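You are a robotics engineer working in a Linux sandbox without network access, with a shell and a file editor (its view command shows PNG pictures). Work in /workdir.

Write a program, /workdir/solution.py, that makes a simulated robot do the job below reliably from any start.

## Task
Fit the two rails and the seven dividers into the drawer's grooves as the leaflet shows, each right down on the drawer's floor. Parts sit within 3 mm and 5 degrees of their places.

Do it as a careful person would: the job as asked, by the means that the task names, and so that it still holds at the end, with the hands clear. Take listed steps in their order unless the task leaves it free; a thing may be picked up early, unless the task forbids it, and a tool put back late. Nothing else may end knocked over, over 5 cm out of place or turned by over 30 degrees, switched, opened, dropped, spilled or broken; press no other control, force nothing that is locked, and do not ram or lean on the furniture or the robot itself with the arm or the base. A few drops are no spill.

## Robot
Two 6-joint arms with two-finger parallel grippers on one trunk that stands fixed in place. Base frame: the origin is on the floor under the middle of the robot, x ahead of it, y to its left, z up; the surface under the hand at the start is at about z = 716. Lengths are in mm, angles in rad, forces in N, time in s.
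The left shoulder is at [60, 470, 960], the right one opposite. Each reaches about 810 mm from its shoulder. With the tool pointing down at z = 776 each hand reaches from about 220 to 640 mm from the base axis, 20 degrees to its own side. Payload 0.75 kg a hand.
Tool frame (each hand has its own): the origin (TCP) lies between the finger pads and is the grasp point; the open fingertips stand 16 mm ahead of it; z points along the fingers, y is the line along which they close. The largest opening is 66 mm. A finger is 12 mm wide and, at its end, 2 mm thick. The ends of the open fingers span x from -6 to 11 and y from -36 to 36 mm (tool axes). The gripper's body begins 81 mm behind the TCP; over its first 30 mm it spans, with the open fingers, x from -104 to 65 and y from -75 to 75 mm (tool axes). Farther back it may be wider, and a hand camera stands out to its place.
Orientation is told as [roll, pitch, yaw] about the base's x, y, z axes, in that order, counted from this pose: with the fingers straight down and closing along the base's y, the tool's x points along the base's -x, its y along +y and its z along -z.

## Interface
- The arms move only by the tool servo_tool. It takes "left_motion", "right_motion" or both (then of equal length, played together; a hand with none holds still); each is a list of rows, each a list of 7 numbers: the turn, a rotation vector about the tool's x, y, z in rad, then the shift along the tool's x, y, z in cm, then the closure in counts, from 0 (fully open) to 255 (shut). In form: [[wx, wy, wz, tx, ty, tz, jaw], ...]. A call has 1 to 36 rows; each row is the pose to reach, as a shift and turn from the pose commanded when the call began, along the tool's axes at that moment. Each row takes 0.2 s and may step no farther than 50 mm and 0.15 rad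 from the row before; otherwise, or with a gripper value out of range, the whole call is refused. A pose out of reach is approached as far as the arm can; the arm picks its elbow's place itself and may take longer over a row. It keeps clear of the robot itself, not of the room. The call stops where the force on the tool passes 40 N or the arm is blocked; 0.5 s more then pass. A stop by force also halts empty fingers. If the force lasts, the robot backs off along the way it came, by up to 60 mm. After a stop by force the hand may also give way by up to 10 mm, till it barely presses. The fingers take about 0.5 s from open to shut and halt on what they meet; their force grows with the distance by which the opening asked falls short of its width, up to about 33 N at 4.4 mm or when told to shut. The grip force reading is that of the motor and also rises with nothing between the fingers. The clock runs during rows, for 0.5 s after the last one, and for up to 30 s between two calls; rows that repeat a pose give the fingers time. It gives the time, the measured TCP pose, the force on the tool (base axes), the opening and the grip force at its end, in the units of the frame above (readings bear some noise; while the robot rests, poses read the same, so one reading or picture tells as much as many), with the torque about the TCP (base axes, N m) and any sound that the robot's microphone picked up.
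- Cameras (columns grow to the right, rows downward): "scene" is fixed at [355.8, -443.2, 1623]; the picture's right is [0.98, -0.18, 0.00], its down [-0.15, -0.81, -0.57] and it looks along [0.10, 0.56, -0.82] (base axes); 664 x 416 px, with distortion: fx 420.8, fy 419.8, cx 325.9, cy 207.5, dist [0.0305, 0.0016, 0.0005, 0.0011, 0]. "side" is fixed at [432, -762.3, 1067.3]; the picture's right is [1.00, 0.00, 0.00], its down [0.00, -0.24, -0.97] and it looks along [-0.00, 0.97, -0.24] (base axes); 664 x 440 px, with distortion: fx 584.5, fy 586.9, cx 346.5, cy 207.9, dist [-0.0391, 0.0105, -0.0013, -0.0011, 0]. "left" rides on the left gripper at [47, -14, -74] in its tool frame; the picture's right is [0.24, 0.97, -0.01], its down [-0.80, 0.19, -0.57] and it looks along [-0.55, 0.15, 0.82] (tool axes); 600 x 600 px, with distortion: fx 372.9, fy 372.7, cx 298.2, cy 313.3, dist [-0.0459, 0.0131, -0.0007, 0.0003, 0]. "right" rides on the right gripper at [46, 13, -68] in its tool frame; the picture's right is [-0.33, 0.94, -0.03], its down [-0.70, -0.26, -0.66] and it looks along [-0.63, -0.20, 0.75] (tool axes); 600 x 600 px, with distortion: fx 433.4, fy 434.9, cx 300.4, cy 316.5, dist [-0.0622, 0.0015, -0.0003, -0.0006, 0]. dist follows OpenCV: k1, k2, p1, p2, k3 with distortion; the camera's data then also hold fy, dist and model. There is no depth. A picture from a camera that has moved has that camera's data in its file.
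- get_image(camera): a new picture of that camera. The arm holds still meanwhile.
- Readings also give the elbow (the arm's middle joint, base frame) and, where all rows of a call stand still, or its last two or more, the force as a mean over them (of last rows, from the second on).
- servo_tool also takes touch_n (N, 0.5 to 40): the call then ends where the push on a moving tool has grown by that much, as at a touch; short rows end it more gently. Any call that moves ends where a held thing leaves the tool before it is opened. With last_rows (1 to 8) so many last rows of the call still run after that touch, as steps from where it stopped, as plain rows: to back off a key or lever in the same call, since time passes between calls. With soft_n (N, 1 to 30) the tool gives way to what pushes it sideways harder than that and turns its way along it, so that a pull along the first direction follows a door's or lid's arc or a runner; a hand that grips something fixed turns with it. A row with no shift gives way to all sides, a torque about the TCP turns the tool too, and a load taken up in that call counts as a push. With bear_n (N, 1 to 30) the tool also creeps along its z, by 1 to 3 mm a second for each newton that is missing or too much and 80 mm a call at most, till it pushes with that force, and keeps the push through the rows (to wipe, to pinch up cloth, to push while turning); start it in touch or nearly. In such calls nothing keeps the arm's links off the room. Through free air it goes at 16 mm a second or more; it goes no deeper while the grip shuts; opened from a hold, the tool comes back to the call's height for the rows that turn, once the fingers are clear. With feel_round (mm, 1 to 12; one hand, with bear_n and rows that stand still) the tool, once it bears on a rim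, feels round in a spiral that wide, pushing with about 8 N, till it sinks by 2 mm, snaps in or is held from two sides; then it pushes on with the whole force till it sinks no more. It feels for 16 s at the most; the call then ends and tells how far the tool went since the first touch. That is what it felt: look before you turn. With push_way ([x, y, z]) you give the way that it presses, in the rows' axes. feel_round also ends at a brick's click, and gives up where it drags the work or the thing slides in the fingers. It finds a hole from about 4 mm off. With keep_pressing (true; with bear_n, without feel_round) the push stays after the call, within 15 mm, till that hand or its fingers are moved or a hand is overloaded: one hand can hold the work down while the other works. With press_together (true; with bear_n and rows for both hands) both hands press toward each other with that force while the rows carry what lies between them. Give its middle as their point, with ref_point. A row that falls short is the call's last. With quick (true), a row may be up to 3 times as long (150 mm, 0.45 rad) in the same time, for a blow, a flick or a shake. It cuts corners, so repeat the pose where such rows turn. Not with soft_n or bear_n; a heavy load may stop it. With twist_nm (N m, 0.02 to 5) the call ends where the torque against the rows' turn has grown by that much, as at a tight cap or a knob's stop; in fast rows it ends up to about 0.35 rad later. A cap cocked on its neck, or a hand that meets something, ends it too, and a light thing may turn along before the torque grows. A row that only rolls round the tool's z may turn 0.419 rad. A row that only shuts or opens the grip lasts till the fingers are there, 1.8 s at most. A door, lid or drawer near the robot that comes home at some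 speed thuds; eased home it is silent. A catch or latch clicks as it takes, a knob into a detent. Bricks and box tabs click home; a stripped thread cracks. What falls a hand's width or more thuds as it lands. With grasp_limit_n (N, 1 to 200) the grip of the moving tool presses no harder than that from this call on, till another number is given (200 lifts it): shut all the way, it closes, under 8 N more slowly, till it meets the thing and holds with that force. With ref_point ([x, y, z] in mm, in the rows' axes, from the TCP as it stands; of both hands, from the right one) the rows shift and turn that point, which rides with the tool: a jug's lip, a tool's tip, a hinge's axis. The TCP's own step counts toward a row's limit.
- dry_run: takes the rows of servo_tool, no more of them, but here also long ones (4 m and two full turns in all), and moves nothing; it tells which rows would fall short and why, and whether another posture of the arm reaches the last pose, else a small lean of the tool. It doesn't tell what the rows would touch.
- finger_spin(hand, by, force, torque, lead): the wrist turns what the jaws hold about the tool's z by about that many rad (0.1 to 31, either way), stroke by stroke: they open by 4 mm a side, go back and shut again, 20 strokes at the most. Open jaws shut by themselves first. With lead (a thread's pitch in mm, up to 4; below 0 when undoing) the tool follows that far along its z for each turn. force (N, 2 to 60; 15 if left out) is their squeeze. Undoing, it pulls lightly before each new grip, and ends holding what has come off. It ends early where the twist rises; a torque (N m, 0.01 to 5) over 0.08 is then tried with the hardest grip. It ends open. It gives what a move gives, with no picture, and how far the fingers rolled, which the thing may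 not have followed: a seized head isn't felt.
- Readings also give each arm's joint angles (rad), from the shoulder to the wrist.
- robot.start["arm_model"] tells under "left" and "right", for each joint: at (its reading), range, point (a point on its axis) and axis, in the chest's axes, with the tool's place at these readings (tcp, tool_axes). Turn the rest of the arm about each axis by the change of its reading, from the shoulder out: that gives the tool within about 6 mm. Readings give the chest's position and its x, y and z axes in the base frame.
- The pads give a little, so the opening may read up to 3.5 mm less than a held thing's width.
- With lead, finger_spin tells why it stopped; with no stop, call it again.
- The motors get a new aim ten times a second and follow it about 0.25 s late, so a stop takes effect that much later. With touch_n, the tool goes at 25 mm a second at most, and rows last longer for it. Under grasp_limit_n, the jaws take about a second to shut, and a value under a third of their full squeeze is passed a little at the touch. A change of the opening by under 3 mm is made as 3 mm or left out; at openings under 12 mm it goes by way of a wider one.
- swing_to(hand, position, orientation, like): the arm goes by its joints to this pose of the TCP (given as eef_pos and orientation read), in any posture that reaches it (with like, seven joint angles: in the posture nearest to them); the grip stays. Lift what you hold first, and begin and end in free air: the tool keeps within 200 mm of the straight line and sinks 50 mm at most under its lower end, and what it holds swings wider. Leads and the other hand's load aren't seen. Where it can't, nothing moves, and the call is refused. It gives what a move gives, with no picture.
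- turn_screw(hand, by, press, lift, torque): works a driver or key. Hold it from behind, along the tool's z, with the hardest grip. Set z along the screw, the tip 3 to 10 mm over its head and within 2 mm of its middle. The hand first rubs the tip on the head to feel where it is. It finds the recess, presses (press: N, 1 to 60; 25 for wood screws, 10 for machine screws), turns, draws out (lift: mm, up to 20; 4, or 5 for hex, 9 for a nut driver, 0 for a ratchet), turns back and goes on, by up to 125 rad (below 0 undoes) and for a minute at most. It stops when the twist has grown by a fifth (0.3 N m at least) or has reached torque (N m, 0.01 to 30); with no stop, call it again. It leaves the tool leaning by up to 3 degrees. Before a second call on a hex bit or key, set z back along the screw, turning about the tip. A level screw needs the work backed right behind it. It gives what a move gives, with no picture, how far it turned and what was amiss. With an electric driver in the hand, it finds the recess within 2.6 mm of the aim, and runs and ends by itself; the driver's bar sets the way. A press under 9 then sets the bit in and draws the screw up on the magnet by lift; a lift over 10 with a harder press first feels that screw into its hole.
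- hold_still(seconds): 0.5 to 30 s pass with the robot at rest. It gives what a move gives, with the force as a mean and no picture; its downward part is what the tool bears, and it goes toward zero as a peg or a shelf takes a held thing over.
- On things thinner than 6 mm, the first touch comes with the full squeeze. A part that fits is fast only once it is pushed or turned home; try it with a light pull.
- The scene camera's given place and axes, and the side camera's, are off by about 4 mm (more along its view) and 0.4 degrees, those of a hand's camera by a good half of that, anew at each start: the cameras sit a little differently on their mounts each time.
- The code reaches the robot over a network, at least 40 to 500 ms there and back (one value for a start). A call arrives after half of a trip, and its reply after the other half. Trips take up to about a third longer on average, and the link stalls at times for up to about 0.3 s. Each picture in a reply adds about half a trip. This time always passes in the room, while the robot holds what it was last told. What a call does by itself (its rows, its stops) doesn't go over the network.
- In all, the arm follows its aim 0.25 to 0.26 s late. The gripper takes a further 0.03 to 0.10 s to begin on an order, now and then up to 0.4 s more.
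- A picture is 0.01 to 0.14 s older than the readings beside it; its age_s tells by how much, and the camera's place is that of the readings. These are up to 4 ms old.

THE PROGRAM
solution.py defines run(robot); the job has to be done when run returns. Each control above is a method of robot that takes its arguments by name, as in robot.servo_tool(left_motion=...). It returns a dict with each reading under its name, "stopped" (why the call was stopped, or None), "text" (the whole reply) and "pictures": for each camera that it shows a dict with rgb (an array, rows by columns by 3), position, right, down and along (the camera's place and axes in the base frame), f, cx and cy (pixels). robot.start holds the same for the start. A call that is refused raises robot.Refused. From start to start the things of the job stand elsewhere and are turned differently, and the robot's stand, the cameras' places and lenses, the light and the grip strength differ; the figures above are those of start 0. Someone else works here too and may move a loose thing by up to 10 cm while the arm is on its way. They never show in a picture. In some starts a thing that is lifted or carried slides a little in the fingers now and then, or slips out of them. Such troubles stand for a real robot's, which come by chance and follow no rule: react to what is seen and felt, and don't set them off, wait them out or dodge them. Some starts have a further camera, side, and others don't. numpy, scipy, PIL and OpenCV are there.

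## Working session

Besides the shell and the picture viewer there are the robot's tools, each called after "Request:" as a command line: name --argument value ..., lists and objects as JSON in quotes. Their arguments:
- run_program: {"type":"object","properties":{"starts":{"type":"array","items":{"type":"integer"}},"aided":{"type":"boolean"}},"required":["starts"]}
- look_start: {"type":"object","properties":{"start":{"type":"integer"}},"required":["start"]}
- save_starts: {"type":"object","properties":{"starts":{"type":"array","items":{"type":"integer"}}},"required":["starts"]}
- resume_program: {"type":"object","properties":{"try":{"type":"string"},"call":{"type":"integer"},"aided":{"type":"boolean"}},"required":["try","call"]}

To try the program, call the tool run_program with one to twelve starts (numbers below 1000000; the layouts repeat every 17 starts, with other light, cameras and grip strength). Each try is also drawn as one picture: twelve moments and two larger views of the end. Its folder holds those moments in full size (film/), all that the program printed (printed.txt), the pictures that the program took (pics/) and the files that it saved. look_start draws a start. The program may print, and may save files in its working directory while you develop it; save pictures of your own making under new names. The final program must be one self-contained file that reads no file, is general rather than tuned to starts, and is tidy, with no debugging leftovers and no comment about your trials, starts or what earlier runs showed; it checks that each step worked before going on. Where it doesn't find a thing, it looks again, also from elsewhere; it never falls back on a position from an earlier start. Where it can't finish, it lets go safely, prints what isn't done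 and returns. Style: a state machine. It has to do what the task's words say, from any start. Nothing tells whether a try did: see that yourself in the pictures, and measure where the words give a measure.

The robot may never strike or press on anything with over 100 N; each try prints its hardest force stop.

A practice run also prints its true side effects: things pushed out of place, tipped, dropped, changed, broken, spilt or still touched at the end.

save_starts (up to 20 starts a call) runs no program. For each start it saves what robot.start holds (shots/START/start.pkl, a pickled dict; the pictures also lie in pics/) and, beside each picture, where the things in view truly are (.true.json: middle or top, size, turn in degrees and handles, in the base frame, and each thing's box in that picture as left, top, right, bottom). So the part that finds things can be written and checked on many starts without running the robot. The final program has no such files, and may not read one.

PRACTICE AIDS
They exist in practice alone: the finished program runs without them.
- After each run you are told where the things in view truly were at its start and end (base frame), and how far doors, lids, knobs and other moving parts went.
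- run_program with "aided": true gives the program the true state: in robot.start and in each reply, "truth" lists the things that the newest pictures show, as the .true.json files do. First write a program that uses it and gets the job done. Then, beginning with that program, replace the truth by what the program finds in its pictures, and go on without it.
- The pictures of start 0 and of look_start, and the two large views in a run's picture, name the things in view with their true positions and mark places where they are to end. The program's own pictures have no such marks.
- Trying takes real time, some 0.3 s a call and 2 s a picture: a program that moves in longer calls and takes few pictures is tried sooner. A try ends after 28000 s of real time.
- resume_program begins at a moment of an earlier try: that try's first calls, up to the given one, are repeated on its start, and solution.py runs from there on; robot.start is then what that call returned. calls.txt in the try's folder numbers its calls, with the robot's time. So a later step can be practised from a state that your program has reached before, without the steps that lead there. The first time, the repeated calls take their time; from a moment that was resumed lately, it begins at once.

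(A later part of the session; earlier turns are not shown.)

```bash
cd /workdir && cat src/3_arm.py; cat dev/ld.py
```

```text
# ------------------------------------------------------------------------------------------- arms

Obstacles = namedtuple("Obstacles", "turns shifts halves margins")


def obstacles_from(items):
    """Packs triples of a pose, boxes in its frame and the margin to keep from them."""
    backs, halves, margins = [], [], []
    for place, boxes, margin in items:
        for low, high in np.asarray(boxes, float):
            backs.append(inverse(place @ pose((low + high) / 2)))
            halves.append((high - low) / 2)
            margins.append(margin)
    backs = np.float32(backs)
    return Obstacles(backs[:, :3, :3], backs[:, :3, 3:], np.float32(halves)[..., None], np.float32(margins)[:, None])


def gaps_to(obstacles, points):
    """Each point's signed distance from the nearest obstacle, less that obstacle's margin."""
    offsets = np.abs(obstacles.turns @ np.float32(points.T) + obstacles.shifts) - obstacles.halves
    beyond = np.maximum(offsets, 0)
    return (np.sqrt((beyond * beyond).sum(1)) + np.minimum(offsets.max(1), 0) - obstacles.margins).min(0)


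@lru_cache(maxsize=None)
def finger_clouds(opening):
    """The fingers as convex clouds of points in the tool's frame."""
    sections = ((16, -2, 8.5, 2), (-14, -12.5, 15, 14.7), (-40, -21, 22, 24), (-48, -23, 29, 27), (-81, -24, 29, 27))
    clouds = []
    for side, pair in itertools.product((-1, 1), zip(sections, sections[1:])):
        block = [(x, side * (opening / 2 + y), z) for z, back, front, thick in pair
                 for x in (back, front) for y in (0, thick)]
        clouds.append(lattice(np.array(block), 6 if pair[0][0] > 0 else 12))
    return clouds


class Arm:
    """An arm's geometry, the errors of its readings, and its motion.

    Its joints are waist, shoulder, elbow, forearm roll, wrist bend and wrist roll. The true angles
    differ from those read by an offset, a sag under the arm's weight and a play that comes and goes.
    """

    AXES = (2, 1, 1, 0, 1, 0)
    FLANGE = pose(turn=(0, np.pi / 2, 0))
    LOWEST, HIGHEST = np.array([(-2.55, -2.35, 0.19, -2.85, 0.15, -3.0), (2.55, -0.154, 2.65, 2.85, 2.17, 3.0)])
    MARGINS = np.array([0.15, 0.02, 0.11, 0.15, 0.15, 0.15])
    PLAY = np.array([1.0, 1.0, 1.2, 2.0, 1.5, 2.5]) * 1e-3
    SCATTER = np.array([1.2, 2.0, 3.0, 2.5, 3.0, 2.5]) * 1e-3
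    LEAST_STEP = np.array([0.6, 0.6, 0.8, 1.5, 1.5, 2.5]) * 1e-3
    STIFFNESS = np.array([40, 135, 135, 40, 40, 10])
    SLANT = 0.3                 # how far a push may point aside
    FINGERTIP = np.array([2.5, 0, 16])

    def __init__(self, robot, side, belief):
        self.robot, self.side, self.belief = robot, side, belief
        model = robot.start["arm_model"][side]
        pivots = np.array([*model["point"], model["tcp"]])[[1, 3, 5, 7]] + np.round(robot.start["chest position"])
        upper, fore, self.hand_length = np.linalg.norm(np.diff(pivots, axis=0), axis=1)
        self.shoulder, self.lengths = pivots[0], (upper, fore)
        self.start_place = pose_from_axes(pivots[3], model["tool_axes"])
        self.errors = np.zeros((3, 6))
        belief.enrol(self, np.r_[.025, .02, .02, .05, .05, .05, 0, .002, .002, .008, .008, .008, self.PLAY])
        self.camera = Camera(belief, side, robot.start["pictures"][side], self)
        self.read = self.solve(self.start_place)
        self.read_loads = self.loads(self.read)
        self.opening, self.closure, self.held, self.aim = robot.start[side + "_grip_width"], 0.0, None, None
        lens = self.camera.mount[:3, 3]
        self.links = ((1, [[(0, -45, -35), (upper + 30, 45, 85)]], 50),
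                      (2, [[(0, -40, -30), (fore + 20, 40, 30)]], 40),
                      (6, [[(-24, -75, -112), (24, 75, -81)], [(-32, -40, -200), (32, 40, -112)],
                           [(-115, -30, -160), (-24, 30, -88)], [lens - (16, 16, 26), lens + (22, 16, 6)]], 18))
        self.link_clouds = [(link, lattice(corners(*box), spacing))
                            for link, boxes, spacing in self.links for box in boxes]
        # How far each joint's aim must lead it: by its load, by friction against its heading, and a rest.
        self.heading = np.zeros(6)
        self.lead = np.c_[np.zeros(6), [.004, .009, .008, .004, .0015, .004], np.zeros(6)]
        self.lead_covariance = np.tile(np.diag([.002, .003, .003]) ** 2, (6, 1, 1))

    # geometry

    def frames(self, joints):
        """The poses of the six links and of the tool."""
        offsets = (0, 0, *self.lengths, 0, 0)
        result = [pose(self.shoulder)]
        for angle, axis, offset in zip(joints, self.AXES, offsets):
            result.append(result[-1] @ pose((offset, 0, 0), [angle * (k == axis) for k in range(3)]))
        return np.array([*result[1:], result[-1] @ pose((self.hand_length, 0, 0)) @ self.FLANGE])

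    def tool(self, joints):
        return self.frames(joints)[6]

    def screws(self, joints):
        """The derivative of the tool's twist in the base frame by the joint angles."""
        frames = self.frames(joints)
        axes = frames[range(6), :3, self.AXES]
        return np.c_[np.cross(frames[:6, :3, 3], axes), axes].T

    def solve(self, place, least_bend=0.0):
        """The joint angles for a pose of the tool, or for the nearest one with the elbow bent so far."""
        upper, fore = self.lengths
        x, y, z = wrist = place[:3, 3] - self.hand_length * place[:3, 2] - self.shoulder
        stretch = (wrist @ wrist - upper ** 2 - fore ** 2) / (2 * upper * fore)
        elbow = np.arccos(np.clip(stretch, -1, np.cos(least_bend)))
        waist = np.arctan2(y, x)
        lift = -np.arctan2(z, np.hypot(x, y)) - np.arctan2(fore * np.sin(elbow), upper + fore * np.cos(elbow))
        rest = pose(turn=(0, -lift - elbow, 0)) @ pose(turn=(0, 0, -waist)) @ place @ self.FLANGE.T
        return np.array([waist, lift, elbow, np.arctan2(rest[1, 0], -rest[2, 0]),
                         np.arccos(np.clip(rest[0, 0], -1, 1)), np.arctan2(rest[0, 1], rest[0, 2])])

    def spare(self, joints):
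        """How far each joint is from its nearer stop, in comfortable margins."""
        read = joints - self.errors[0]
        return np.minimum(read - self.LOWEST, self.HIGHEST - read) / self.MARGINS

    def reach(self, place, spare=0.0):
        """The true joint angles for a pose of the tool, or None where it is beyond the arm."""
        joints = self.solve(place)
        return joints if self.spare(joints).min() > spare else None

    def loads(self, joints):
        """The torques of the arm's own weight, in N m."""
        frames = self.frames(joints)
        result = np.zeros(6)
        for weight, link, centre in ((7.8, 1, (200, 0, 0)), (7.3, 2, (180, 0, 0)), (8.8, 6, (-12, 0, -120))):
            for joint, axis in enumerate(self.AXES[:link + 1]):
                lever = apply(frames[link], centre) - frames[joint, :3, 3]
                result[joint] += weight * (lever[0] * frames[joint, 1, axis] - lever[1] * frames[joint, 0, axis])
        return result / 1000

    def pressing(self, place, point, way, depth):
        """The pose to go for so that a point, held up with the tool at this place, presses that way and so deep.

        The joints give so unevenly that simply going farther that way may press more aside than ahead.
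        """
        joints = self.solve(place)
        levers = (adjoint(pose(-point)) @ self.screws(joints))[:3]
        force = np.linalg.solve(levers / self.STIFFNESS @ levers.T, way)
        aside = force / (force @ way) - way
        turns = (way + unit(aside) * min(np.linalg.norm(aside), self.SLANT)) @ levers / self.STIFFNESS
        return self.tool(joints + turns * depth / (levers @ turns @ way))

    def clouds(self, joints, opening):
        """The fingers and the other links as two lists of convex clouds of points in the base frame."""
        frames = self.frames(joints)
        return ([apply(frames[6], cloud) for cloud in finger_clouds(round(opening))],
                [apply(frames[link], cloud) for link, cloud in self.link_clouds])

    def boxes(self, joints):
        """The arm as pairs of a pose and boxes in its frame."""
        frames = self.frames(joints)
        fingers = [(cloud.min(0), cloud.max(0)) for cloud in finger_clouds(round(self.opening))]
        return [(frames[6], np.array(fingers))] + [(frames[link], np.array(boxes)) for link, boxes, _ in self.links]

    def clearance(self, joints, opening, obstacles, cargo=None):
        """The least room between the obstacles and the arm; cargo are further points on the tool."""
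        fingers, links = self.clouds(joints, opening)
        if cargo is not None:
            fingers.append(apply(self.tool(joints), cargo))
        return min(gaps_to(obstacles, np.concatenate(fingers)).min() - 1.5,
                   gaps_to(obstacles, np.concatenate(links)).min() - 6)

    # estimate

    def error(self, joints):
        return self.errors[0] + self.errors[1] * self.loads(joints) + self.errors[2]

    @property
    def joints(self):
        return self.read + self.errors[0] + self.errors[1] * self.read_loads + self.errors[2]

    @property
    def place(self):
        return self.tool(self.joints)

    def slope(self):
        by_joint, result = self.screws(self.joints), np.zeros((6, Belief.SIZE))
        result[:, self.span] = np.c_[by_joint, by_joint * self.read_loads, by_joint]
        return result

    def doubt(self):
        """How far the tool is likely to be from where it is thought to be."""
        slope = (adjoint(inverse(self.place)) @ self.slope())[:3]
        return np.sqrt(np.trace(slope @ self.belief.covariance @ slope.T))

    def correct(self, step):
        self.errors += step.reshape(3, 6)

    def note_place(self, place):
        """Takes in a reading of the tool's pose. The farther the arm went, the more its play changed."""
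        read = self.solve(place)
        keep = np.exp(-np.sqrt(np.abs(read - self.read).max() / 0.6))
        self.errors[2] *= keep
        self.belief.loosen(self, np.r_[np.zeros(12), self.PLAY * np.sqrt(1 - keep ** 2)], np.repeat([1, 1, keep], 6))
        self.read, self.read_loads = read, self.loads(read + self.errors[0])

    def stated(self, reply):
        turn = Rotation.from_euler("xyz", reply[self.side + "_orientation"]).as_rotvec()
        return pose(reply[self.side + "_eef_pos"], turn) @ pose(turn=(0, np.pi, 0))

    def note(self, reply):
        self.note_place(self.stated(reply))
        self.opening = reply[self.side + "_grip_width"]

    # motion

    def take_aim(self):
        """Rows count from the commanded pose; this makes it known, by commanding the present one."""
        reply = self.robot.hold_still(seconds=0.5)
        self.aim = self.stated(reply)
        try:
            reply = self.robot.swing_to(hand=self.side, position=reply[self.side + "_eef_pos"],
                                        orientation=reply[self.side + "_orientation"],
                                        like=reply[self.side + "_joint angles"])
        except self.robot.Refused:
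            log('swing refused')  #dbg
            self.lead_covariance[:, 2, 2] += 0.02 ** 2
        self.note(reply)

    def send(self, aims):
        """Plays the aims, one a row, at the present closure."""
        while aims:
            steps = np.array([twist(inverse(self.aim) @ aim) for aim in aims[:36]])
            count = 1 + np.argmax(np.r_[np.linalg.norm(np.diff(steps[:, 3:], axis=0), axis=1), 1] > 0.148)
            rows = [np.r_[step[3:], step[:3] / 10, self.closure].tolist() for step in steps[:count]]
            last, aims = aims[count - 1], aims[count:]
            try:
                reply = self.robot.servo_tool(**{self.side + "_motion": rows})
            except self.robot.Refused as refusal:
                raise Hindered(f"a motion was refused: {refusal}") from refusal
            self.note(reply)
            astray = np.linalg.norm(self.stated(reply)[:3, 3] - last[:3, 3]) > 50
            self.aim = None if reply["stopped"] or astray or "out of reach" in reply["text"] else last
            if self.held and self.opening < 1.5:
                raise Dropped(f"the {self.held.kind} part slipped out of the {self.side} hand")
            if self.aim is None:
                raise Hindered(f"the {self.side} arm was stopped: {reply['stopped']}")

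    def play(self, knots, pace):
        """Moves the aim through these joint angles at up to pace mm a row, easing in and out."""
        knots = np.clip(knots, self.LOWEST, self.HIGHEST)
        path = np.vstack([np.linspace(a, b, int(np.abs(b - a).max() / 0.03) + 2) for a, b in zip(knots, knots[1:])])
        tools = [self.tool(joints) for joints in path]
        moves = np.array([twist(inverse(a) @ b) for a, b in zip(tools, tools[1:])])
        lengths = np.max([np.linalg.norm(moves[:, :3], axis=1), 330 * np.linalg.norm(moves[:, 3:], axis=1),
                          250 * np.abs(np.diff(path, axis=0)).max(1)], axis=0)
        marks, gone, aims = np.r_[0, np.cumsum(lengths + 1e-9)], 0.0, []
        while gone < marks[-1]:
            gone += min(pace, 12 + gone, max(0.7, (marks[-1] - gone) / 2))
            aims.append(self.tool([np.interp(gone, marks, angles) for angles in path.T]))
        self.send(aims)

    def lead_terms(self, read):
        return np.c_[self.loads(read), self.heading, np.ones(6)]

    def learn_lead(self, travel):
        """Updates the lead of the joints that have just slid freely."""
        self.heading = np.where(self.heading, self.heading, np.sign(travel) * (np.abs(travel) > 0.002))
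        terms = self.lead_terms(self.read)
        self.lead_covariance[:, 2, 2] += np.clip(0.01 * np.abs(travel).max(), 0.0005, 0.002) ** 2
        cross = np.einsum("jab,jb->ja", self.lead_covariance, terms) * np.abs(self.heading)[:, None]
        gain = cross / ((cross * terms).sum(1) + self.SCATTER ** 2)[:, None]
        self.lead += gain * (self.solve(self.aim) - self.read - (self.lead * terms).sum(1))[:, None]
        self.lead_covariance -= gain[:, :, None] * cross[:, None]

    def drive(self, waypoints, pace, free=True):
        """Goes through true joint angles; free tells that nothing is touched on the way."""
        if self.aim is None:
            self.take_aim()
        origin = here = self.read
        knots, self.heading = [self.solve(self.aim)], np.zeros(6)
        for waypoint in waypoints:
            step = waypoint - self.error(waypoint) - here
            step *= (np.abs(step) > self.LEAST_STEP) | (step * self.heading > 0)
            self.heading = np.where(step, np.sign(step), self.heading)
            knots += [read + (self.lead * self.lead_terms(read)).sum(1) for read in (here, here + step)]
            here = here + step
        self.play(knots, pace)
        rec('drive', side=self.side, origin=origin, goal=here, aim=self.solve(self.aim), read=self.read, heading=self.heading, lead=self.lead.copy(), free=free, err=self.tool(self.read)[:3, 3] - self.tool(here)[:3, 3])  #dbg
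        if free:
            self.learn_lead(self.read - origin)

    def glide(self, *places, pace=10.0, free=True):
        """Moves the tool along straight lines through the given poses."""
        waypoints, here, straightest = [], self.place, self.LOWEST[2] + self.errors[0, 2] + 0.02
        for place in places:
            step = twist(inverse(here) @ place)
            count = int(np.linalg.norm(step * (1, 1, 1, 200, 200, 200)) / pace) + 1
            waypoints += [self.solve(twisted(here, step * k / count), straightest) for k in range(1, count + 1)]
            here = place
        self.drive(waypoints, 1.5 * pace, free)

    def settle(self, place, within):
        """Goes to a pose in free air, and corrects until the tool is that near."""
        for _ in range(3):
            self.glide(place)
            if np.linalg.norm(twist(inverse(self.place) @ place) * (1, 1, 1, 60, 60, 60)) < within:
                return

    def grip(self, opening):
        if self.aim is None:
            self.take_aim()
        self.closure = 255 * (1 - opening / OPEN)
        self.send([self.aim] * 3)


import re,glob,sys,numpy as np
from collections import defaultdict
np.set_printoptions(precision=1,suppress=True,linewidth=200)
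D=defaultdict(list)
for f in sorted(sum([glob.glob('runs/%03d_start*/log.txt'%int(a)) for a in sys.argv[1:]],[])):
    state=''
    for l in open(f):
        if '] STATE' in l: state,kind=l.split()[3:5]; seq=[]
        if state=='enter_lead' and ']  feet' in l:
            v=np.array(re.search(r'feet \[([^]]*)',l)[1].split(),float); o=np.array(re.search(r'rims \[([^]]*)',l)[1].split(),float)
            seq.append((v[0],v[1],o[0]))
            if len(seq)==1: D[kind].append(seq[0])
        if state=='enter_lead' and ('MISSED' in l or '] IN' in l and len(seq)==3): print(f.split('/')[1],l.strip(),np.array(seq).ravel())
for k,v in D.items(): v=np.array(v); print(k,'mean',v.mean(0),'sd',v.std(0),'z',np.sort(v[:,2]))
```

```bash
cd /workdir && ./py dev/ld.py 22 && ./py dev/ld.py 21 && ./py dev/ld.py 19 && diff -r src dev/src_022 && echo same
```

```text
022_start306 [326 681s] IN short 0 2.50 [ 2.7 -1.2 -1.4 -0.2 -1.  -3.3  1.9  0.9 -7.6]
022_start306 [389 808s] IN short 0 2.50 [ 1.5  0.2 -2.3 -0.2 -0.7 -3.5  0.8  0.7 -9.5]
022_start307 [322 714s] IN short 0 2.50 [ 2.7 -0.8 -3.3  3.  -0.7 -4.4  0.8  0.2 -8.8]
022_start308 [259 547s] MISSED short 0 [ 1.9 -3.1 -1.3  3.   0.4 -4.3  3.2  2.1 -6.1]
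022_start309 [279 554s] IN short 0 2.50 [ 0.7 -1.  -1.6  1.6 -0.1 -2.8  0.8  0.4 -7.5]
022_start312 [109 229s] MISSED rail 0 [  2.9   0.  -14.6   2.2  -0.  -14.3   2.8  -1.  -19.1]
022_start313 [181 422s] IN long 0 2.50 [  2.5  -1.3  -6.7   2.3   0.1  -9.8   0.2   0.2 -10.7]
022_start313 [320 713s] IN short 0 2.50 [ 1.  -1.1 -0.7  2.6  0.7 -3.7  1.2  0.8 -4.1]
022_start315 [150 335s] IN long 0 2.50 [ 2.4 -0.1 -3.   2.3 -2.5 -9.4  0.2  1.4 -7.9]
022_start320 [97 230s] IN rail 0 2.50 [  2.5  -0.8  -2.2  -0.5  -0.   -7.4   0.2   0.2 -18. ]
022_start320 [418 890s] MISSED short 0 [ 1.9  0.4 -0.8  0.5 -0.1 -2.5  2.2  0.8 -4.3]
022_start337 [163 382s] MISSED rail 0 [  3.1  -0.4  -5.7   3.7   3.2 -12.4  -0.6   0.2  -6.9]
022_start337 [526 1169s] IN medium 0 2.50 [ 2.1 -1.5 -2.  -0.4 -0.9 -1.9  0.5  0.6 -8.8]
rail mean [ 1.  -0.1 -9.9] sd [0.9 0.4 2.9] z [-14.6 -13.  -12.5 -12.2 -12.1 -12.1 -12.  -11.8 -11.3 -11.3 -11.2 -10.9 -10.9 -10.7 -10.2 -10.1  -9.8  -9.8  -9.6  -9.3  -8.5  -8.   -5.7  -5.5  -2.8  -2.2]
long mean [ 1.  -0.1 -5.9] sd [0.8 0.6 2. ] z [-11.7  -8.1  -7.7  -7.6  -7.5  -7.5  -7.1  -7.   -6.7  -6.6  -6.3  -6.1  -6.   -5.8  -5.4  -5.2  -5.   -4.9  -4.5  -4.3  -4.2  -3.   -2.5  -1.8]
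short mean [ 1.5 -0.  -2.2] sd [0.8 0.9 1.6] z [-5.2 -4.5 -4.5 -3.9 -3.9 -3.8 -3.8 -3.7 -3.7 -3.6 -3.6 -3.3 -3.2 -2.8 -2.8 -2.5 -2.4 -2.3 -2.3 -2.1 -1.8 -1.7 -1.6 -1.6 -1.6 -1.6 -1.5 -1.4 -1.3 -1.3 -0.9 -0.9 -0.8 -0.7 -0.1 -0.1  0.9  3.3]
medium mean [ 0.3 -0.2 -5. ] sd [0.9 0.8 2.4] z [-8.9 -8.2 -7.2 -7.2 -7.1 -7.  -6.3 -6.1 -5.8 -5.7 -5.5 -5.3 -5.2 -5.1 -5.1 -5.  -5.  -4.9 -4.5 -4.5 -2.  -1.3 -0.6 -0.1 -0. ]
021_start161 [296 554s] MISSED short 0 [ 1.9 -0.1 -0.   1.5  0.2 -1.6  1.5  1.1 -3.6]
021_start167 [758 1570s] IN medium 0 2.50 [-0.5 -1.2 -0.6  0.5 -1.2 -3.1  0.3  0.2 -6.8]
021_start180 [474 965s] MISSED short 0 [ 0.4  1.2 -1.   1.7  0.8 -3.   0.3  1.6 -2.3]
021_start180 [680 1335s] IN medium 0 2.50 [-0.7  0.3 -3.1  0.8  0.5 -3.5 -0.3 -0.  -7.2]
021_start201 [685 1274s] IN medium 0 2.50 [-0.1 -1.  -0.6  0.9 -0.  -2.5 -0.2 -0.2 -6.2]
021_start228 [419 929s] IN medium 0 2.50 [ -0.4  -1.1  -1.7  -0.1  -0.1  -3.5   0.5   0.4 -11. ]
021_start228 [542 1147s] IN medium 0 2.50 [-0.1  0.  -3.3 -0.4 -0.1 -3.4  0.3  1.  -9. ]
021_start228 [583 1230s] IN medium 0 2.50 [ 2.5 -1.6 -1.6  0.2 -0.1 -2.   1.8  0.7 -8.1]
021_start231 [530 985s] IN medium 0 2.50 [-0.   0.6 -2.4 -0.   1.9 -1.3 -0.9 -0.1 -4.9]
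021_start231 [577 1054s] MISSED medium 0 [ 1.4  2.1 -0.2 -0.   4.6  1.6]
rail mean [  0.7  -0.3 -10.2] sd [0.9 0.5 2.3] z [-13.4 -13.4 -13.1 -13.  -12.9 -12.7 -12.7 -12.6 -12.6 -12.2 -12.2 -12.1 -12.1 -12.1 -12.  -12.  -11.9 -11.8 -11.7 -11.7 -11.6 -11.3 -10.7 -10.6 -10.5 -10.3 -10.   -9.8  -9.8  -9.6  -9.4  -9.3  -9.2
  -9.2  -9.2  -9.1  -8.9  -8.8  -8.8  -8.6  -8.5  -8.1  -7.9  -7.8  -6.9  -6.5  -6.1  -5.8  -5.1  -4.9]
long mean [ 0.8 -0.2 -7.2] sd [1.  0.5 1.7] z [-10.2  -8.9  -8.8  -8.8  -8.7  -8.3  -8.3  -7.9  -7.7  -7.2  -6.5  -6.2  -6.2  -6.   -5.2  -5.1  -4.4  -4.2]
short mean [ 1.2  0.3 -1.6] sd [0.7 0.9 2.1] z [-6.3 -4.6 -4.4 -4.1 -3.5 -3.2 -3.  -2.5 -1.8 -1.5 -1.4 -1.3 -1.1 -1.  -0.8 -0.7 -0.6 -0.6 -0.3 -0.  -0.   0.1  0.6  4.3]
medium mean [ 0.2 -0.1 -4.5] sd [1.2 0.7 2.4] z [-9.8 -9.2 -8.6 -8.5 -8.2 -8.  -7.8 -7.7 -7.4 -7.4 -7.3 -7.  -6.9 -6.8 -6.8 -6.8 -6.6 -6.6 -6.5 -6.5 -6.5 -6.4 -6.4 -6.4 -6.3 -6.3 -6.3 -6.3 -6.2 -6.2 -6.2 -6.2 -6.  -5.9 -5.9 -5.7 -5.6 -5.6 -5.5
 -5.5 -5.5 -5.4 -5.3 -5.3 -5.2 -5.2 -5.1 -5.1 -5.1 -4.8 -4.8 -4.8 -4.7 -4.7 -4.6 -4.5 -4.4 -4.4 -4.2 -4.1 -4.1 -4.1 -4.  -4.  -3.8 -3.5 -3.3 -3.3 -3.1 -3.  -2.9 -2.9 -2.7 -2.6 -2.5 -2.4 -2.4 -2.
 -1.9 -1.7 -1.6 -1.5 -1.4 -1.4 -1.3 -1.3 -1.1 -1.  -0.9 -0.6 -0.6 -0.4 -0.2 -0.2  0.1  0.8  0.9]
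019_start161 [449 894s] IN medium 0 2.50 [-1.7 -2.2 -0.1 -1.5 -1.8  2.2  0.6  0.3 -5.8]
019_start164 [421 874s] IN short 0 2.50 [ 1.4 -0.7 -1.6  1.4 -1.7 -1.6  0.7  1.3 -5.6]
019_start167 [426 1008s] MISSED short 0 [-0.3 -2.2 -2.2  3.5  3.6 -2.2]
019_start167 [571 1329s] MISSED medium 0 [-0.1  1.1 -0.2  3.7  0.8  1.7]
019_start167 [781 1830s] MISSED medium 0 [ 1.8  1.5 -1.6  3.9  3.2  1.1]
rail mean [  0.4  -0.2 -10.5] sd [1.  0.5 2.4] z [-14.4 -13.2 -13.2 -12.8 -12.7 -12.6 -12.6 -12.4 -12.4 -11.8 -11.8 -11.5 -11.4 -11.1 -10.9 -10.4  -9.9  -9.8  -9.8  -9.7  -9.3  -9.1  -9.   -8.5  -7.7  -7.6  -7.1  -2.5]
long mean [ 0.6 -0.1 -5.6] sd [1.  0.4 2.1] z [-9.4 -8.9 -8.2 -8.1 -8.1 -7.1 -7.1 -6.8 -6.5 -6.3 -6.  -5.9 -5.5 -5.5 -5.4 -5.3 -4.9 -4.7 -4.5 -3.8 -2.9 -2.5 -2.5 -2.2 -1.9]
short mean [ 1.4 -0.2 -2.1] sd [0.8 0.8 1.8] z [-8.4 -5.  -4.2 -4.  -3.9 -3.7 -3.5 -3.4 -3.3 -3.2 -3.1 -3.  -2.9 -2.7 -2.7 -2.6 -2.5 -2.3 -2.2 -2.1 -2.  -1.7 -1.6 -1.5 -1.4 -1.3 -1.1 -1.  -1.  -0.9 -0.6 -0.4 -0.1  0.2  0.6  0.7  0.9  1.1]
medium mean [ 0.4  0.2 -4.6] sd [1.5 1.8 2.4] z [-10.6  -8.4  -7.7  -7.2  -7.2  -7.   -6.9  -6.6  -6.4  -6.1  -5.8  -5.8  -5.6  -5.5  -5.2  -5.2  -5.2  -5.   -4.9  -4.5  -4.4  -4.1  -3.8  -3.8  -3.6  -3.   -2.6  -2.5  -2.4  -2.   -1.9  -1.6  -1.3
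  -1.2  -0.2  -0.1]
same
```

```bash
cd /workdir && cat src/5_plan.py; cat src/2_vision.py
```

```text
# --------------------------------------------------------------------------------------- planning

Leg = namedtuple("Leg", "cost arm part grasp source_turn target target_turn gap")
Option = namedtuple("Option", "cost turn gap")

DOWN = pose(turn=(0, np.pi, 0))
JAW_ROOM = 8.0                  # how much wider than a part the jaws open among the others
HAND_OVER_COST = 1.5
RAIL_GRIPS = (-78, -66, -30, -18, 20, 30)       # places along a rail that lie between its grooves


def lift_for(kind):
    """How far above its place a part is clear of what stands around."""
    return 105.0 if kind == "rail" else 72.0


class Planner:
    """Chooses grasps, routes and viewpoints."""

    def __init__(self, world):
        self.world = world
        self.whim = 0.0         # a random share in the costs, so that a second attempt differs from the first

    def grasps(self, kind, depths=(26, 20, 15, 10)):
        """Costs and tool poses on a part, the cheapest first: by its faces, from above, leaning along it."""
        length, _, height = self.world.size(kind)
        offsets = (*np.linspace(13 - length / 2, length / 2 - 13, 5), 8 - length / 2)
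        result = []
        for lean, offset, depth in itertools.product(np.arange(-0.48, 1.15, 0.08),
                                                     RAIL_GRIPS if kind == "rail" else offsets, depths):
            tool = pose((offset, 0, height / 2 - depth), (0, -lean, 0)) @ DOWN @ pose(-Arm.FINGERTIP)
            imbalance = 2 * (offset / length) ** 2 + 12 * (offset / length) ** 4 + (offset / 72) ** 4
            cost = 1.5 * lean ** 2 + imbalance + 0.003 * (26 - depth) ** 2
            result.append((cost + self.whim * RANDOM.random(), tool))
        return sorted(result, key=lambda grasp: grasp[0])

    def stages(self, kind):
        """Places for a part on the robot's deck."""
        height = DECK_TOP + self.world.size(kind)[2] / 2
        return [pose((70, y, height), (0, 0, np.pi / 2 + yaw)) for yaw in (0, -0.55, 0.55) for y in (0, -130, 130)]

    def option(self, arm, kind, place, grasp, obstacles, gaps):
        """The best way round to have a part in this grasp at a place, or the least of gaps above it."""
        best = Option(np.inf, None, 0)
        opening = self.world.size(kind)[1] + JAW_ROOM
        for turn in HALF_TURNS:
            tool = place @ turn @ grasp
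            above = arm.reach(raised(tool, lift_for(kind)), spare=0.5)
            if above is None or arm.clearance(above, OPEN, obstacles) < 5:
                continue
            for gap in gaps:
                joints = arm.reach(raised(tool, gap), spare=0.5)
                room = -1 if joints is None else arm.clearance(joints, opening, obstacles)
                if room > 0:
                    lack = 1 - np.minimum(arm.spare(joints), arm.spare(above))
                    cost = (0.3 * np.exp(lack) + 0.2 * np.exp(4 * lack)).sum()
                    cost += 0.8 * np.exp(-room / 2.5) + 0.15 * np.sqrt(gap) + (gap / 40) ** 4
                    best = min(best, Option(cost, turn, gap), key=lambda option: option.cost)
                    break
        return best

    def next_leg(self, slot, parts):
        """The first leg of the best way of one of the parts into the slot, straight or by the deck."""
        world, kind, grasps = self.world, slot.kind, self.grasps(slot.kind)

        def options(place, part=None, gaps=(0,)):
            obstacles = world.obstacles(part)
            return lru_cache(None)(lambda arm, index: self.option(arm, kind, place, grasps[index][1], obstacles, gaps))

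        def improve(best, part, takes, target, gives, extra=0.0):
            for (index, (cost, grasp)), arm in itertools.product(enumerate(grasps), world.arms):
                if extra + cost < best.cost and extra + cost + gives(arm, index).cost < best.cost:
                    take, give = takes(arm, index), gives(arm, index)
                    total = extra + cost + take.cost + give.cost
                    if total < best.cost:
                        best = Leg(total, arm, part, grasp, take.turn, target, give.turn, give.gap)
            return best

        best = nothing = Leg(np.inf, *[None] * 7)
        fits = options(slot.place, gaps=range(0, 41, 4))
        sources = [(part, options(part.place, part)) for part in parts]
        for source in sources:
            best = improve(best, *source, None, fits)
        for stage in self.stages(kind) if best.cost > HAND_OVER_COST else ():
            there = options(stage)
            onward = improve(nothing, None, there, None, fits, HAND_OVER_COST).cost
            for source in sources:
                best = improve(best, *source, stage, there, onward)
        return None if best is nothing else best

    def resting_place(self, arm, source):
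        """Where the arm best stands the part that it holds: on the deck, or else where it came from."""
        part, obstacles = arm.held, self.world.obstacles(arm.held)
        options = [(self.option(arm, part.kind, place, inverse(part.local), obstacles, (0,)), place)
                   for place in self.stages(part.kind)]
        option, place = min(options, key=lambda pair: pair[0].cost)
        return source if option.turn is None else place @ option.turn

    def touch(self, slot):
        """An arm, and its tool's pose with the fingertips on a part in this slot; or None."""
        obstacles, best = self.world.obstacles(slot.part), (np.inf, None)
        for (cost, grasp), arm in itertools.product(self.grasps(slot.kind, depths=(0,)), self.world.arms):
            if cost < best[0]:
                option = self.option(arm, slot.kind, slot.place, grasp, obstacles, range(0, 31, 3))
                if cost + option.cost + option.gap < best[0]:
                    best = cost + option.cost + option.gap, (arm, raised(slot.place @ option.turn @ grasp, option.gap))
        return best[1]

    def route(self, arm, goal):
        """Joint angles to go through that keep the arm and its load clear of everything, or None."""
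        world, other, start = self.world, self.world.other(arm), arm.joints
        obstacles, cargo = world.obstacles(arm.held, other.boxes(other.joints)), None
        if arm.held:
            half = world.size(arm.held.kind) / 2
            cargo = apply(arm.held.local, lattice(corners(-half, half), 12))

        def room(joints):
            return arm.clearance(joints, arm.opening, obstacles, cargo)

        def clear(a, b):
            for joints in np.linspace(b, a, int(np.abs(b - a) @ (24, 24, 16, 8, 8, 6)) + 1, endpoint=False):
                spot = arm.tool(joints)[:3, 3]
                if room(joints) < min(20, *(least - 2 + 0.2 * np.linalg.norm(spot - end) for end, least in ends)):
                    return False
            return True

        if room(goal) < min(15, arm.clearance(goal, arm.opening, world.obstacles(arm.held), cargo)):
            return None
        ends = [(arm.tool(joints)[:3, 3], room(joints)) for joints in (start, goal)]
        if clear(start, goal):
            return [goal]
        for attempt in range(80):
            detours = (0, -0.1 * (attempt % 4 + 1), 0, 0, 0, 0) + RANDOM.normal(size=(2, 6)) * 0.02 * (attempt // 4)
            first, second = np.clip((start, goal) + detours, Arm.LOWEST, Arm.HIGHEST)
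            if clear(start, first) and clear(goal, second) and clear(first, second):
                return [first, second, goal]
        return None

    def viewpoint(self, arm, points, distances, liking, more=(), weights=None):
        """Joint angles from which the arm's camera sees the points well, and which of them it sees.

        liking rates joint angles with the camera's pose; more are further poses with boxes in the way.
        """
        world, camera, target = self.world, arm.camera, np.average(points, 0, weights)
        hidden = camera.covered_by(arm.clouds(arm.joints, OPEN)[0])
        screens = [(body.place, body.shape.bulk * world.scale.value) for body in world.bodies()
                   if body.parent not in world.arms] + list(more)
        bearing = pose(turn=(0, 0, np.arctan2(*(target - arm.shoulder)[1::-1])))
        choices = [arm.joints]
        for _ in range(3000):
            sideways, outward, roll, right, down = RANDOM.uniform((-.6, -1.2, -1.8, -.25, -.6), (.6, .4, 1.8, .25, .1))
            tool = bearing @ pose(turn=(sideways, outward, 0)) @ pose(turn=(0, 0, roll)) @ DOWN
            spot = unit(np.array([right, down, 1])) * RANDOM.uniform(*distances)
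            joints = arm.reach(pose(target - apply(tool @ camera.local, spot)) @ tool, spare=1.4)
            choices += [] if joints is None else [joints]
            if len(choices) > 400:
                break
        rated = []
        for joints in choices:
            eye = arm.tool(joints) @ camera.local
            back = inverse(eye)
            shown = camera.shows(apply(back, points), hidden, [(back @ place, boxes) for place, boxes in screens])
            rated.append((np.average(shown, weights=weights) + liking(joints, eye), joints, shown))
        obstacles, doubt = world.obstacles(more=more), arm.doubt()
        for rating, joints, shown in sorted(rated, key=lambda entry: -entry[0]):
            if arm.clearance(joints, OPEN, obstacles) > 22 + 1.5 * doubt:
                log('  viewpoint', arm.side, rating, shown.mean(), joints, 'doubt', doubt)  #dbg
                return joints, shown
        raise Hindered(f"the {arm.side} camera has no clear viewpoint")


# ----------------------------------------------------------------------------------------- vision
# A view is a body's pose in a camera's frame, in units of the kit's scale.

Outline = namedtuple("Outline", "points ways edge step weight")
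Fit = namedtuple("Fit", "view information pull support count merit")


def stated_place(data):
    return pose_from_axes(data["position"], [data["right"], data["down"], data["along"]])


class Camera(Frame):
    def __init__(self, belief, name, data, arm=None):
        super().__init__(belief)
        self.name = name
        self.size = np.array(data["rgb"].shape[1::-1])
        self.focal = np.float32([data["f"], data.get("fy", data["f"])])
        self.centre = np.float32([data["cx"], data["cy"]])
        self.distortion = np.float32(data.get("dist", np.zeros(5)))
        self.mount = inverse(arm.start_place) @ stated_place(data) if arm else stated_place(data)
        self.put(arm, self.mount, (1.8, 1.8, 3, .004, .004, .004) if arm else (4, 4, 7, .007, .007, .007))

    def project(self, points):
        depth = np.maximum(points[..., 2], 1e-2)
        x, y = points[..., 0] / depth, points[..., 1] / depth
        k1, k2, p1, p2, _ = self.distortion
        square = np.minimum(x * x + y * y, 2.5)
        gain = 1 + square * (k1 + k2 * square) + 2 * (p1 * y.clip(-2, 2) + p2 * x.clip(-2, 2))
        return np.stack([x * gain + p2 * square, y * gain + p1 * square], -1) * self.focal + self.centre

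    def rays(self, pixels):
        plain = (pixels - self.centre) / self.focal
        return np.c_[cv2.undistortPoints(plain[:, None], np.eye(3), self.distortion)[:, 0], np.ones(len(pixels))]

    def shows(self, points, hidden, screens):
        pixels = self.project(points)
        inside = (points[:, 2] > 10) & (pixels > 3).all(1) & (pixels < self.size - 4).all(1)
        column, row = pixels[inside].astype(int).T
        inside[inside] = ~hidden[row, column]
        inside[inside] = unscreened(points[inside], screens)
        return inside

    def covered_by(self, clouds):
        """The pixels that convex clouds of points, given in the base frame, cover."""
        mask = np.zeros(self.size[::-1], np.uint8)
        into_camera = inverse(self.place)
        for cloud in clouds:
            points = apply(into_camera, cloud)
            points = points[points[:, 2] > 5]
            if len(points) > 2:
                cv2.fillConvexPoly(mask, cv2.convexHull(self.project(points).astype(np.int32)), 1)
        return cv2.dilate(mask, np.ones((5, 5), np.uint8)) > 0


class Picture:
    """The edge points of a picture, and the matching of shapes to them."""

    BINS = 12

    def __init__(self, camera, rgb, hidden):
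        self.camera, self.rgb, self.hidden, self.place = camera, rgb, hidden, camera.place
        smooth = cv2.GaussianBlur(rgb.astype(np.float32), (0, 0), 0.9)
        dx, dy = cv2.Scharr(smooth, -1, 1, 0) / 32, cv2.Scharr(smooth, -1, 0, 1) / 32
        xx, yy, xy = (dx * dx).sum(2), (dy * dy).sum(2), (dx * dy).sum(2)
        total, cos2, sin2 = (cv2.GaussianBlur(term, (0, 0), 1.3) for term in (xx + yy, xx - yy, 2 * xy))
        angle = np.arctan2(sin2, cos2) / 2
        nx, ny = np.cos(angle), np.sin(angle)
        steep = np.sqrt(np.maximum(xx * nx * nx + yy * ny * ny + 2 * xy * nx * ny, 0))
        y, x = np.indices(steep.shape, np.float32)
        far_back, back, ahead, far_ahead = (cv2.remap(steep, x + k * nx, y + k * ny, cv2.INTER_LINEAR)
                                            for k in (-3, -1, 1, 3))
        sharp, grain = steep - np.minimum(far_back, far_ahead), np.median(steep)
        crest = (steep > ahead) & (steep >= back) & (np.hypot(cos2, sin2) > 0.7 * total) & ~hidden
        crest &= sharp > np.maximum(0.35 * steep, max(2.2 * grain, 1.2))
        crest[:3] = crest[-3:] = crest[:, :3] = crest[:, -3:] = False
        offset = 0.5 * (back - ahead)[crest] / (back - 2 * steep + ahead)[crest]
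        self.normals = np.c_[nx[crest], ny[crest]].astype(float)
        self.pixels = np.c_[x[crest], y[crest]] + self.normals * offset[:, None]
        self.strength = sharp[crest] / (sharp[crest] + max(4 * grain, 3.0))

    @cached_property
    def distances(self):
        """Quarter pixels to the nearest edge point of each direction; for all, and for strong ones."""
        angle = np.arctan2(self.normals[:, 1], self.normals[:, 0])
        column, row = np.rint(self.pixels).astype(int).T
        result = np.empty((self.BINS, *self.hidden.shape, 2), np.uint8)
        for way, (level, least) in itertools.product(range(self.BINS), enumerate((0, 0.65))):
            chosen = (np.abs(np.sin(angle - way * np.pi / self.BINS)) < 0.25) & (self.strength > least)
            blank = np.ones(self.hidden.shape, np.uint8)
            blank[row[chosen], column[chosen]] = 0
            result[way, ..., level] = np.minimum(cv2.distanceTransform(blank, cv2.DIST_L2, 3), 63) * 4
        result[:, [0, -1]] = result[:, :, [0, -1]] = 255
        return result

    def outline(self, shape, view, screens=(), spacing=2.0):
        """Points along the shape's edges that would show; screens are pairs of a view and its boxes."""
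        starts, spans = shape.edges[:, 0], shape.edges[:, 1] - shape.edges[:, 0]
        middles = apply(view, starts + spans / 2)
        across = np.linalg.norm(np.cross(unit(middles), spans @ view[:3, :3].T), axis=1)
        seen_length = across * self.camera.focal[0] / np.maximum(np.linalg.norm(middles, axis=1), 60)
        counts = np.where(seen_length > 3, np.rint(seen_length / spacing), 0).astype(int)
        edge = np.repeat(np.arange(len(counts)), counts)
        share = (np.arange(len(edge)) - (np.cumsum(counts) - counts)[edge] + 0.5) / counts[edge]
        points = starts[edge] + spans[edge] * share[:, None]
        shown = self.camera.shows(apply(view, points), self.hidden, [(view, shape.solids), *screens])
        points, edge, eye = points[shown], edge[shown], inverse(view)[:3, 3]
        beside = 0.2 * unit(np.cross(points - eye, spans[edge]))
        crease = np.isfinite(sum(first_hits(eye, points + side * beside, shape.solids) for side in (-1, 1)))
        return Outline(points, unit(spans)[edge], edge, np.linalg.norm(spans[edge], axis=1) / counts[edge],
                       np.where(crease & shape.plain, 0.3, 1.0))

    def trace(self, outline, view):
        """The outline's pixels and normals, and how a twist of the body moves each along its normal."""
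        placed = apply(view, outline.points)
        pixels = self.camera.project(placed)
        flow = (self.camera.project(placed[:, None] + 0.01 * view[:3, :3].T) - pixels[:, None]) / 0.01
        normals = unit(np.einsum("ni,nij->nj", outline.ways, flow))[:, ::-1] * (-1, 1)
        by_shift = np.einsum("nij,nj->ni", flow, normals)
        return pixels, normals, np.c_[by_shift, np.cross(outline.points, by_shift)]

    def support(self, outline, view, twists, blur):
        """For each twist of the view, the share of the outline that lies on edges."""
        normals = self.trace(outline, view)[1]
        way = np.rint(np.arctan2(normals[:, 1], normals[:, 0]) / np.pi * self.BINS).astype(int) % self.BINS
        turns = (view[:3, :3] @ Rotation.from_rotvec(twists[:, 3:]).as_matrix()).astype(np.float32)
        shifts = apply(view, twists[:, None, :3]).astype(np.float32)
        pixels = self.camera.project(outline.points.astype(np.float32) @ turns.transpose(0, 2, 1) + shifts)
        pixels = np.rint(pixels).clip(0, self.camera.size - 1).astype(int)
        nearness = np.exp(-0.5 * (np.arange(256, dtype=np.float32) / (4 * blur)) ** 2) / 2
        found = nearness[self.distances[way, pixels[..., 1], pixels[..., 0]]]
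        return (found[..., 0] + found[..., 1]) @ outline.weight / outline.weight.sum()

    def search(self, outline, view, prior):
        """A few distinct twists within the prior that lay the outline on edges, found coarse to fine."""
        few = RANDOM.permutation(len(outline.points))[:250]
        outline = Outline(*(field[few] for field in outline))
        slopes = self.trace(outline, view)[2]
        metric, firmness = slopes.T @ slopes / len(slopes), np.linalg.inv(prior)
        spread = np.sqrt(np.trace(metric @ prior))
        seeds, scatter, blur = np.zeros((1, 6)), 1.5 * prior, np.clip(spread / 2.5, 1.2, 14)
        while spread > 0.8 and blur > 0.8:
            steps = RANDOM.normal(size=(int(np.clip(200 * spread, 400, 3000)), 6)) @ np.linalg.cholesky(scatter).T
            slides = np.eye(6)[RANDOM.integers(3, size=240)] * RANDOM.normal(0, np.sqrt(2 * np.diag(prior)), (240, 6))
            steps = np.r_[np.zeros_like(seeds), slides, steps]
            trials = np.resize(seeds, steps.shape) + steps
            merit = self.support(outline, view, trials, blur) - 0.003 * (trials @ firmness * trials).sum(1)
            trials, seeds = trials[np.argsort(-merit)[:150]], []
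            while len(trials) and len(seeds) < 6:
                seeds.append(trials[0])
                apart = trials - trials[0]
                trials = trials[(apart @ metric * apart).sum(1) > (blur + 1) ** 2]
            seeds, scatter, blur = np.array(seeds), np.linalg.inv(4 * metric / blur ** 2 + 2 * firmness), 0.7 * blur
        return seeds[:3]

    def within(self, pixels, margin):
        """The indices of the edge points in the box around these pixels."""
        return np.flatnonzero(((self.pixels > pixels.min(0) - margin) & (self.pixels < pixels.max(0) + margin)).all(1))

    def pair_up(self, pixels, normals, radius):
        """Edge points near traced ones: their indices, those of their partners, and the gaps."""
        def keys(spots, ways):
            return np.c_[spots, reach * 1.5 * (ways[:, 0] ** 2 - ways[:, 1] ** 2), reach * 3 * ways.prod(1)]

        reach = radius + 2.5
        near = self.within(pixels, reach)
        partners = cKDTree(keys(pixels, normals)).query(keys(self.pixels[near], self.normals[near]), k=4,
                                                        distance_upper_bound=1.1 * reach)[1]
        near, partners = near[partners[:, 0] < len(pixels)], partners[partners[:, 0] < len(pixels)]
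        partners = np.where(partners < len(pixels), partners, partners[:, :1])
        gaps = ((self.pixels[near, None] - pixels[partners]) * normals[partners]).sum(2)
        best = np.arange(len(near)), np.abs(gaps).argmin(1)
        partners, gaps = partners[best], gaps[best]
        good = (np.abs(gaps) < radius) & (np.abs((self.normals[near] * normals[partners]).sum(1)) > 0.965)
        return near[good], partners[good], gaps[good]

    def refine(self, outline, view, offset, prior):
        """Draws the outline onto the edge points by least squares. Errors along one edge are shared."""
        firmness = np.linalg.inv(prior)
        depth = np.linalg.norm(apply(view, outline.points), axis=1)
        shared = 0.15 ** 2 + (0.1 * self.camera.focal[0] / depth) ** 2
        for radius in (3.0, 2.0, 1.5, 1.5, 1.5):
            fitted = twisted(view, offset)
            pixels, normals, slopes = self.trace(outline, fitted)
            found, partners, gaps = self.pair_up(pixels, normals, radius)
            weights, edge = self.strength[found] * (1 - (gaps / radius) ** 2) ** 2, outline.edge[partners]
            weights = weights / (0.5 ** 2 + shared[partners] * 2 * np.bincount(outline.edge)[edge])
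            information = slopes[partners].T * weights @ slopes[partners]
            pull = slopes[partners].T @ (weights * gaps)
            offset = offset + np.linalg.solve(information + firmness, pull - firmness @ offset)
        support = self.support(outline, view, offset[None], 1.2)[0]
        return Fit(fitted, information, pull, support, len(depth), support - 0.003 * offset @ firmness @ offset)

    def clutter(self, shape, outline, view, screens):
        """The length of edges on the shape's plain upper faces, but for the nearest, as a share of its outline."""
        pixels, back = self.trace(outline, view)[0], inverse(view)
        stray = self.within(pixels, 0)
        stray = stray[cKDTree(pixels).query(self.pixels[stray])[0] > 3]
        if not len(stray):
            return 0.0
        rays = self.camera.rays(self.pixels[stray])
        depths = first_hits(back[:3, 3], apply(back, rays), shape.solids)
        hit = np.isfinite(depths)
        stray, spots = stray[hit], rays[hit] * depths[hit, None]
        counted = unscreened(spots, screens) & (apply(back, spots)[:, 2] > -10) & (spots[:, 2] > 60)
        return (self.strength[stray] ** 2) @ counted / (2 * outline.weight.sum())

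    def match(self, shape, view, prior, screens=()):
        """The best fit of the shape about the given view, or None where too little would show to be sure."""
        prior = prior + np.diag([1e-4] * 3 + [1e-9] * 3)
        outline = self.outline(shape, view, screens)
        slopes = self.trace(outline, view)[2]
        if len(slopes) < 20 or len(slopes) < 15 * np.sqrt((slopes @ prior * slopes).sum(1).mean()):
            return None
        fits = []
        for offset in self.search(outline, view, prior):
            if offset.any():
                outline = self.outline(shape, twisted(view, offset), screens)
            if len(outline.points) >= 20:
                fit = self.refine(outline, view, offset, prior)
                clutter = self.clutter(shape, outline, fit.view, screens) if shape.plain else 0
                fits.append(fit._replace(merit=fit.merit - 0.7 * clutter))
        return max(fits, key=lambda fit: fit.merit, default=None)

    def cast(self, plane):
        """The edge points cast onto a plane's z = 0: rows of x, y and the stroke that each stands for."""
        eye = inverse(plane) @ self.place
        rays = [self.camera.rays(self.pixels + k * self.normals[:, ::-1] * (-1, 1)) @ eye[:3, :3].T for k in (0, 1)]
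        down = unit(rays[0])[:, 2] < -0.3
        here, there = (eye[:2, 3] - ray[down, :2] * eye[2, 3] / ray[down, 2:] for ray in rays)
        return np.c_[here, there - here]


def rectangles(pictures, plane, extent, size, cell, yaws):
    """Poses within that extent of the plane's origin, best first, at which the pictures show a rectangle."""
    strokes = np.concatenate([picture.cast(plane) for picture in pictures])
    reach = np.hypot(*extent) + size[0] / 2
    strokes = strokes[np.hypot(*strokes[:, :2].T) < reach - cell]
    angles, lengths = np.arctan2(strokes[:, 3], strokes[:, 2]), np.hypot(*strokes[:, 2:].T)
    cells, halves = int(2 * reach / cell) + 1, np.rint(np.array(size) / (2 * cell)).astype(int)
    peaks = []
    for yaw in yaws:
        turn = pose(turn=(0, 0, yaw))
        index = np.rint((strokes[:, :2] @ turn[:2, :2] + reach) / cell).astype(int)
        score = np.zeros((cells, cells), np.float32)
        for along, across in ((0, 1), (1, 0)):
            chosen = np.abs(np.sin(angles - yaw - along * np.pi / 2)) < 0.15
            ink = np.bincount(index[chosen, across] * cells + index[chosen, along], lengths[chosen] / cell, cells ** 2)
            ink = cv2.GaussianBlur(ink.reshape(cells, cells).astype(np.float32), (3, 3), 0)
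            side = np.sqrt(np.abs(cv2.boxFilter(np.minimum(ink, len(pictures) / 2), -1,
                                                (2 * int(halves[along]) + 1, 1), normalize=False)))
            both = np.roll(side, halves[across], 0) + np.roll(side, -halves[across], 0)
            score += both if along else both.T
        tops = np.argwhere((score == cv2.dilate(score, np.ones((9, 9), np.uint8))) & (score > 0.4 * score.max()))
        peaks += [(score[i, j], i, j, turn) for i, j in tops]
    kept = []
    for _, i, j, turn in sorted(peaks, key=lambda peak: -peak[0]):
        place = turn @ pose((i * cell - reach, j * cell - reach, 0))
        if (np.abs(place[:2, 3]) < extent).all() and all(
                (np.abs(back @ place)[(0, 1, 1), (3, 3, 0)] > (8 * cell, 5 * cell, 0.4)).any() for back in kept):
            kept.append(inverse(place))
            yield plane @ place
```

```bash
cd /workdir && ./build final && grep -nE '\b(log|rec|spy)\(|dbg|truth|open\(|imwrite|pickle' solution.py; echo "--- long lines:"; awk 'length>120{print FILENAME": "FNR": "length}' solution.py; echo "--- prints:"; grep -n 'print(' solution.py; echo "--- trial words:"; grep -niE '\b(trial|start [0-9]|run [0-9]|earlier|tuned|debug)' solution.py; echo "--- pyflakes:"; ./py -m pyflakes solution.py 2>&1 | head; ./py - <<'E'
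import ast,re,collections
src=open('/workdir/solution.py').read()
t=ast.parse(src)
names=collections.Counter(re.findall(r'[A-Za-z_][A-Za-z_0-9]*',src))
for n in ast.walk(t):
    if isinstance(n,(ast.FunctionDef,ast.ClassDef)) and names[n.name]<2: print('unused def',n.name)
    if isinstance(n,ast.Name) and isinstance(n.ctx,ast.Store) and names[n.id]<2: print('unused name',n.id,n.lineno)
    if isinstance(n,ast.Attribute) and isinstance(n.ctx,ast.Store) and names[n.attr]<2: print('unused attr',n.attr,n.lineno)
for f in ast.walk(t):
    if isinstance(f,ast.FunctionDef):
        st={n.id for n in ast.walk(f) if isinstance(n,ast.Name) and isinstance(n.ctx,ast.Store)}
        ld={n.id for n in ast.walk(f) if isinstance(n,ast.Name) and isinstance(n.ctx,ast.Load)}
        ar={a.arg for a in f.args.args}
        for u in (st|ar)-ld-{'_','self'}: print('local unused',f.name,u)
loads={n.attr for n in ast.walk(t) if isinstance(n,ast.Attribute) and isinstance(n.ctx,ast.Load)}
for n in ast.walk(t):
    if isinstance(n,ast.Attribute) and isinstance(n.ctx,ast.Store) and n.attr not in loads: print('attr never read',n.attr,n.lineno)
E
```

```text
1808 solution.py
--- long lines:
--- prints:
1371:                print(trouble)
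1804:        print("Not done: " + ", ".join(missing) if missing else "All parts are fitted.")
--- trial words:
484:            trials = np.resize(seeds, steps.shape) + steps
485:            merit = self.support(outline, view, trials, blur) - 0.003 * (trials @ firmness * trials).sum(1)
486:            trials, seeds = trials[np.argsort(-merit)[:150]], []
487:            while len(trials) and len(seeds) < 6:
488:                seeds.append(trials[0])
489:                apart = trials - trials[0]
490:                trials = trials[(apart @ metric * apart).sum(1) > (blur + 1) ** 2]
1137:            trials = best + RANDOM.normal(size=(150, 6)) * (4, 1.5, 0, 0, 0, 3 / SIZES[kind][0]) * blur ** 2 / 9
1138:            shown = lengths @ [picture.support(outline, view, trials, blur) for picture, outline, view in sights]
1139:            best = trials[shown.argmax()]
--- pyflakes:
python3.13: No module named pyflakes
unused def __str__
unused name rating 1332
local unused find_standing evidence
local unused viewpoint rating
attr never read rgb 400
```

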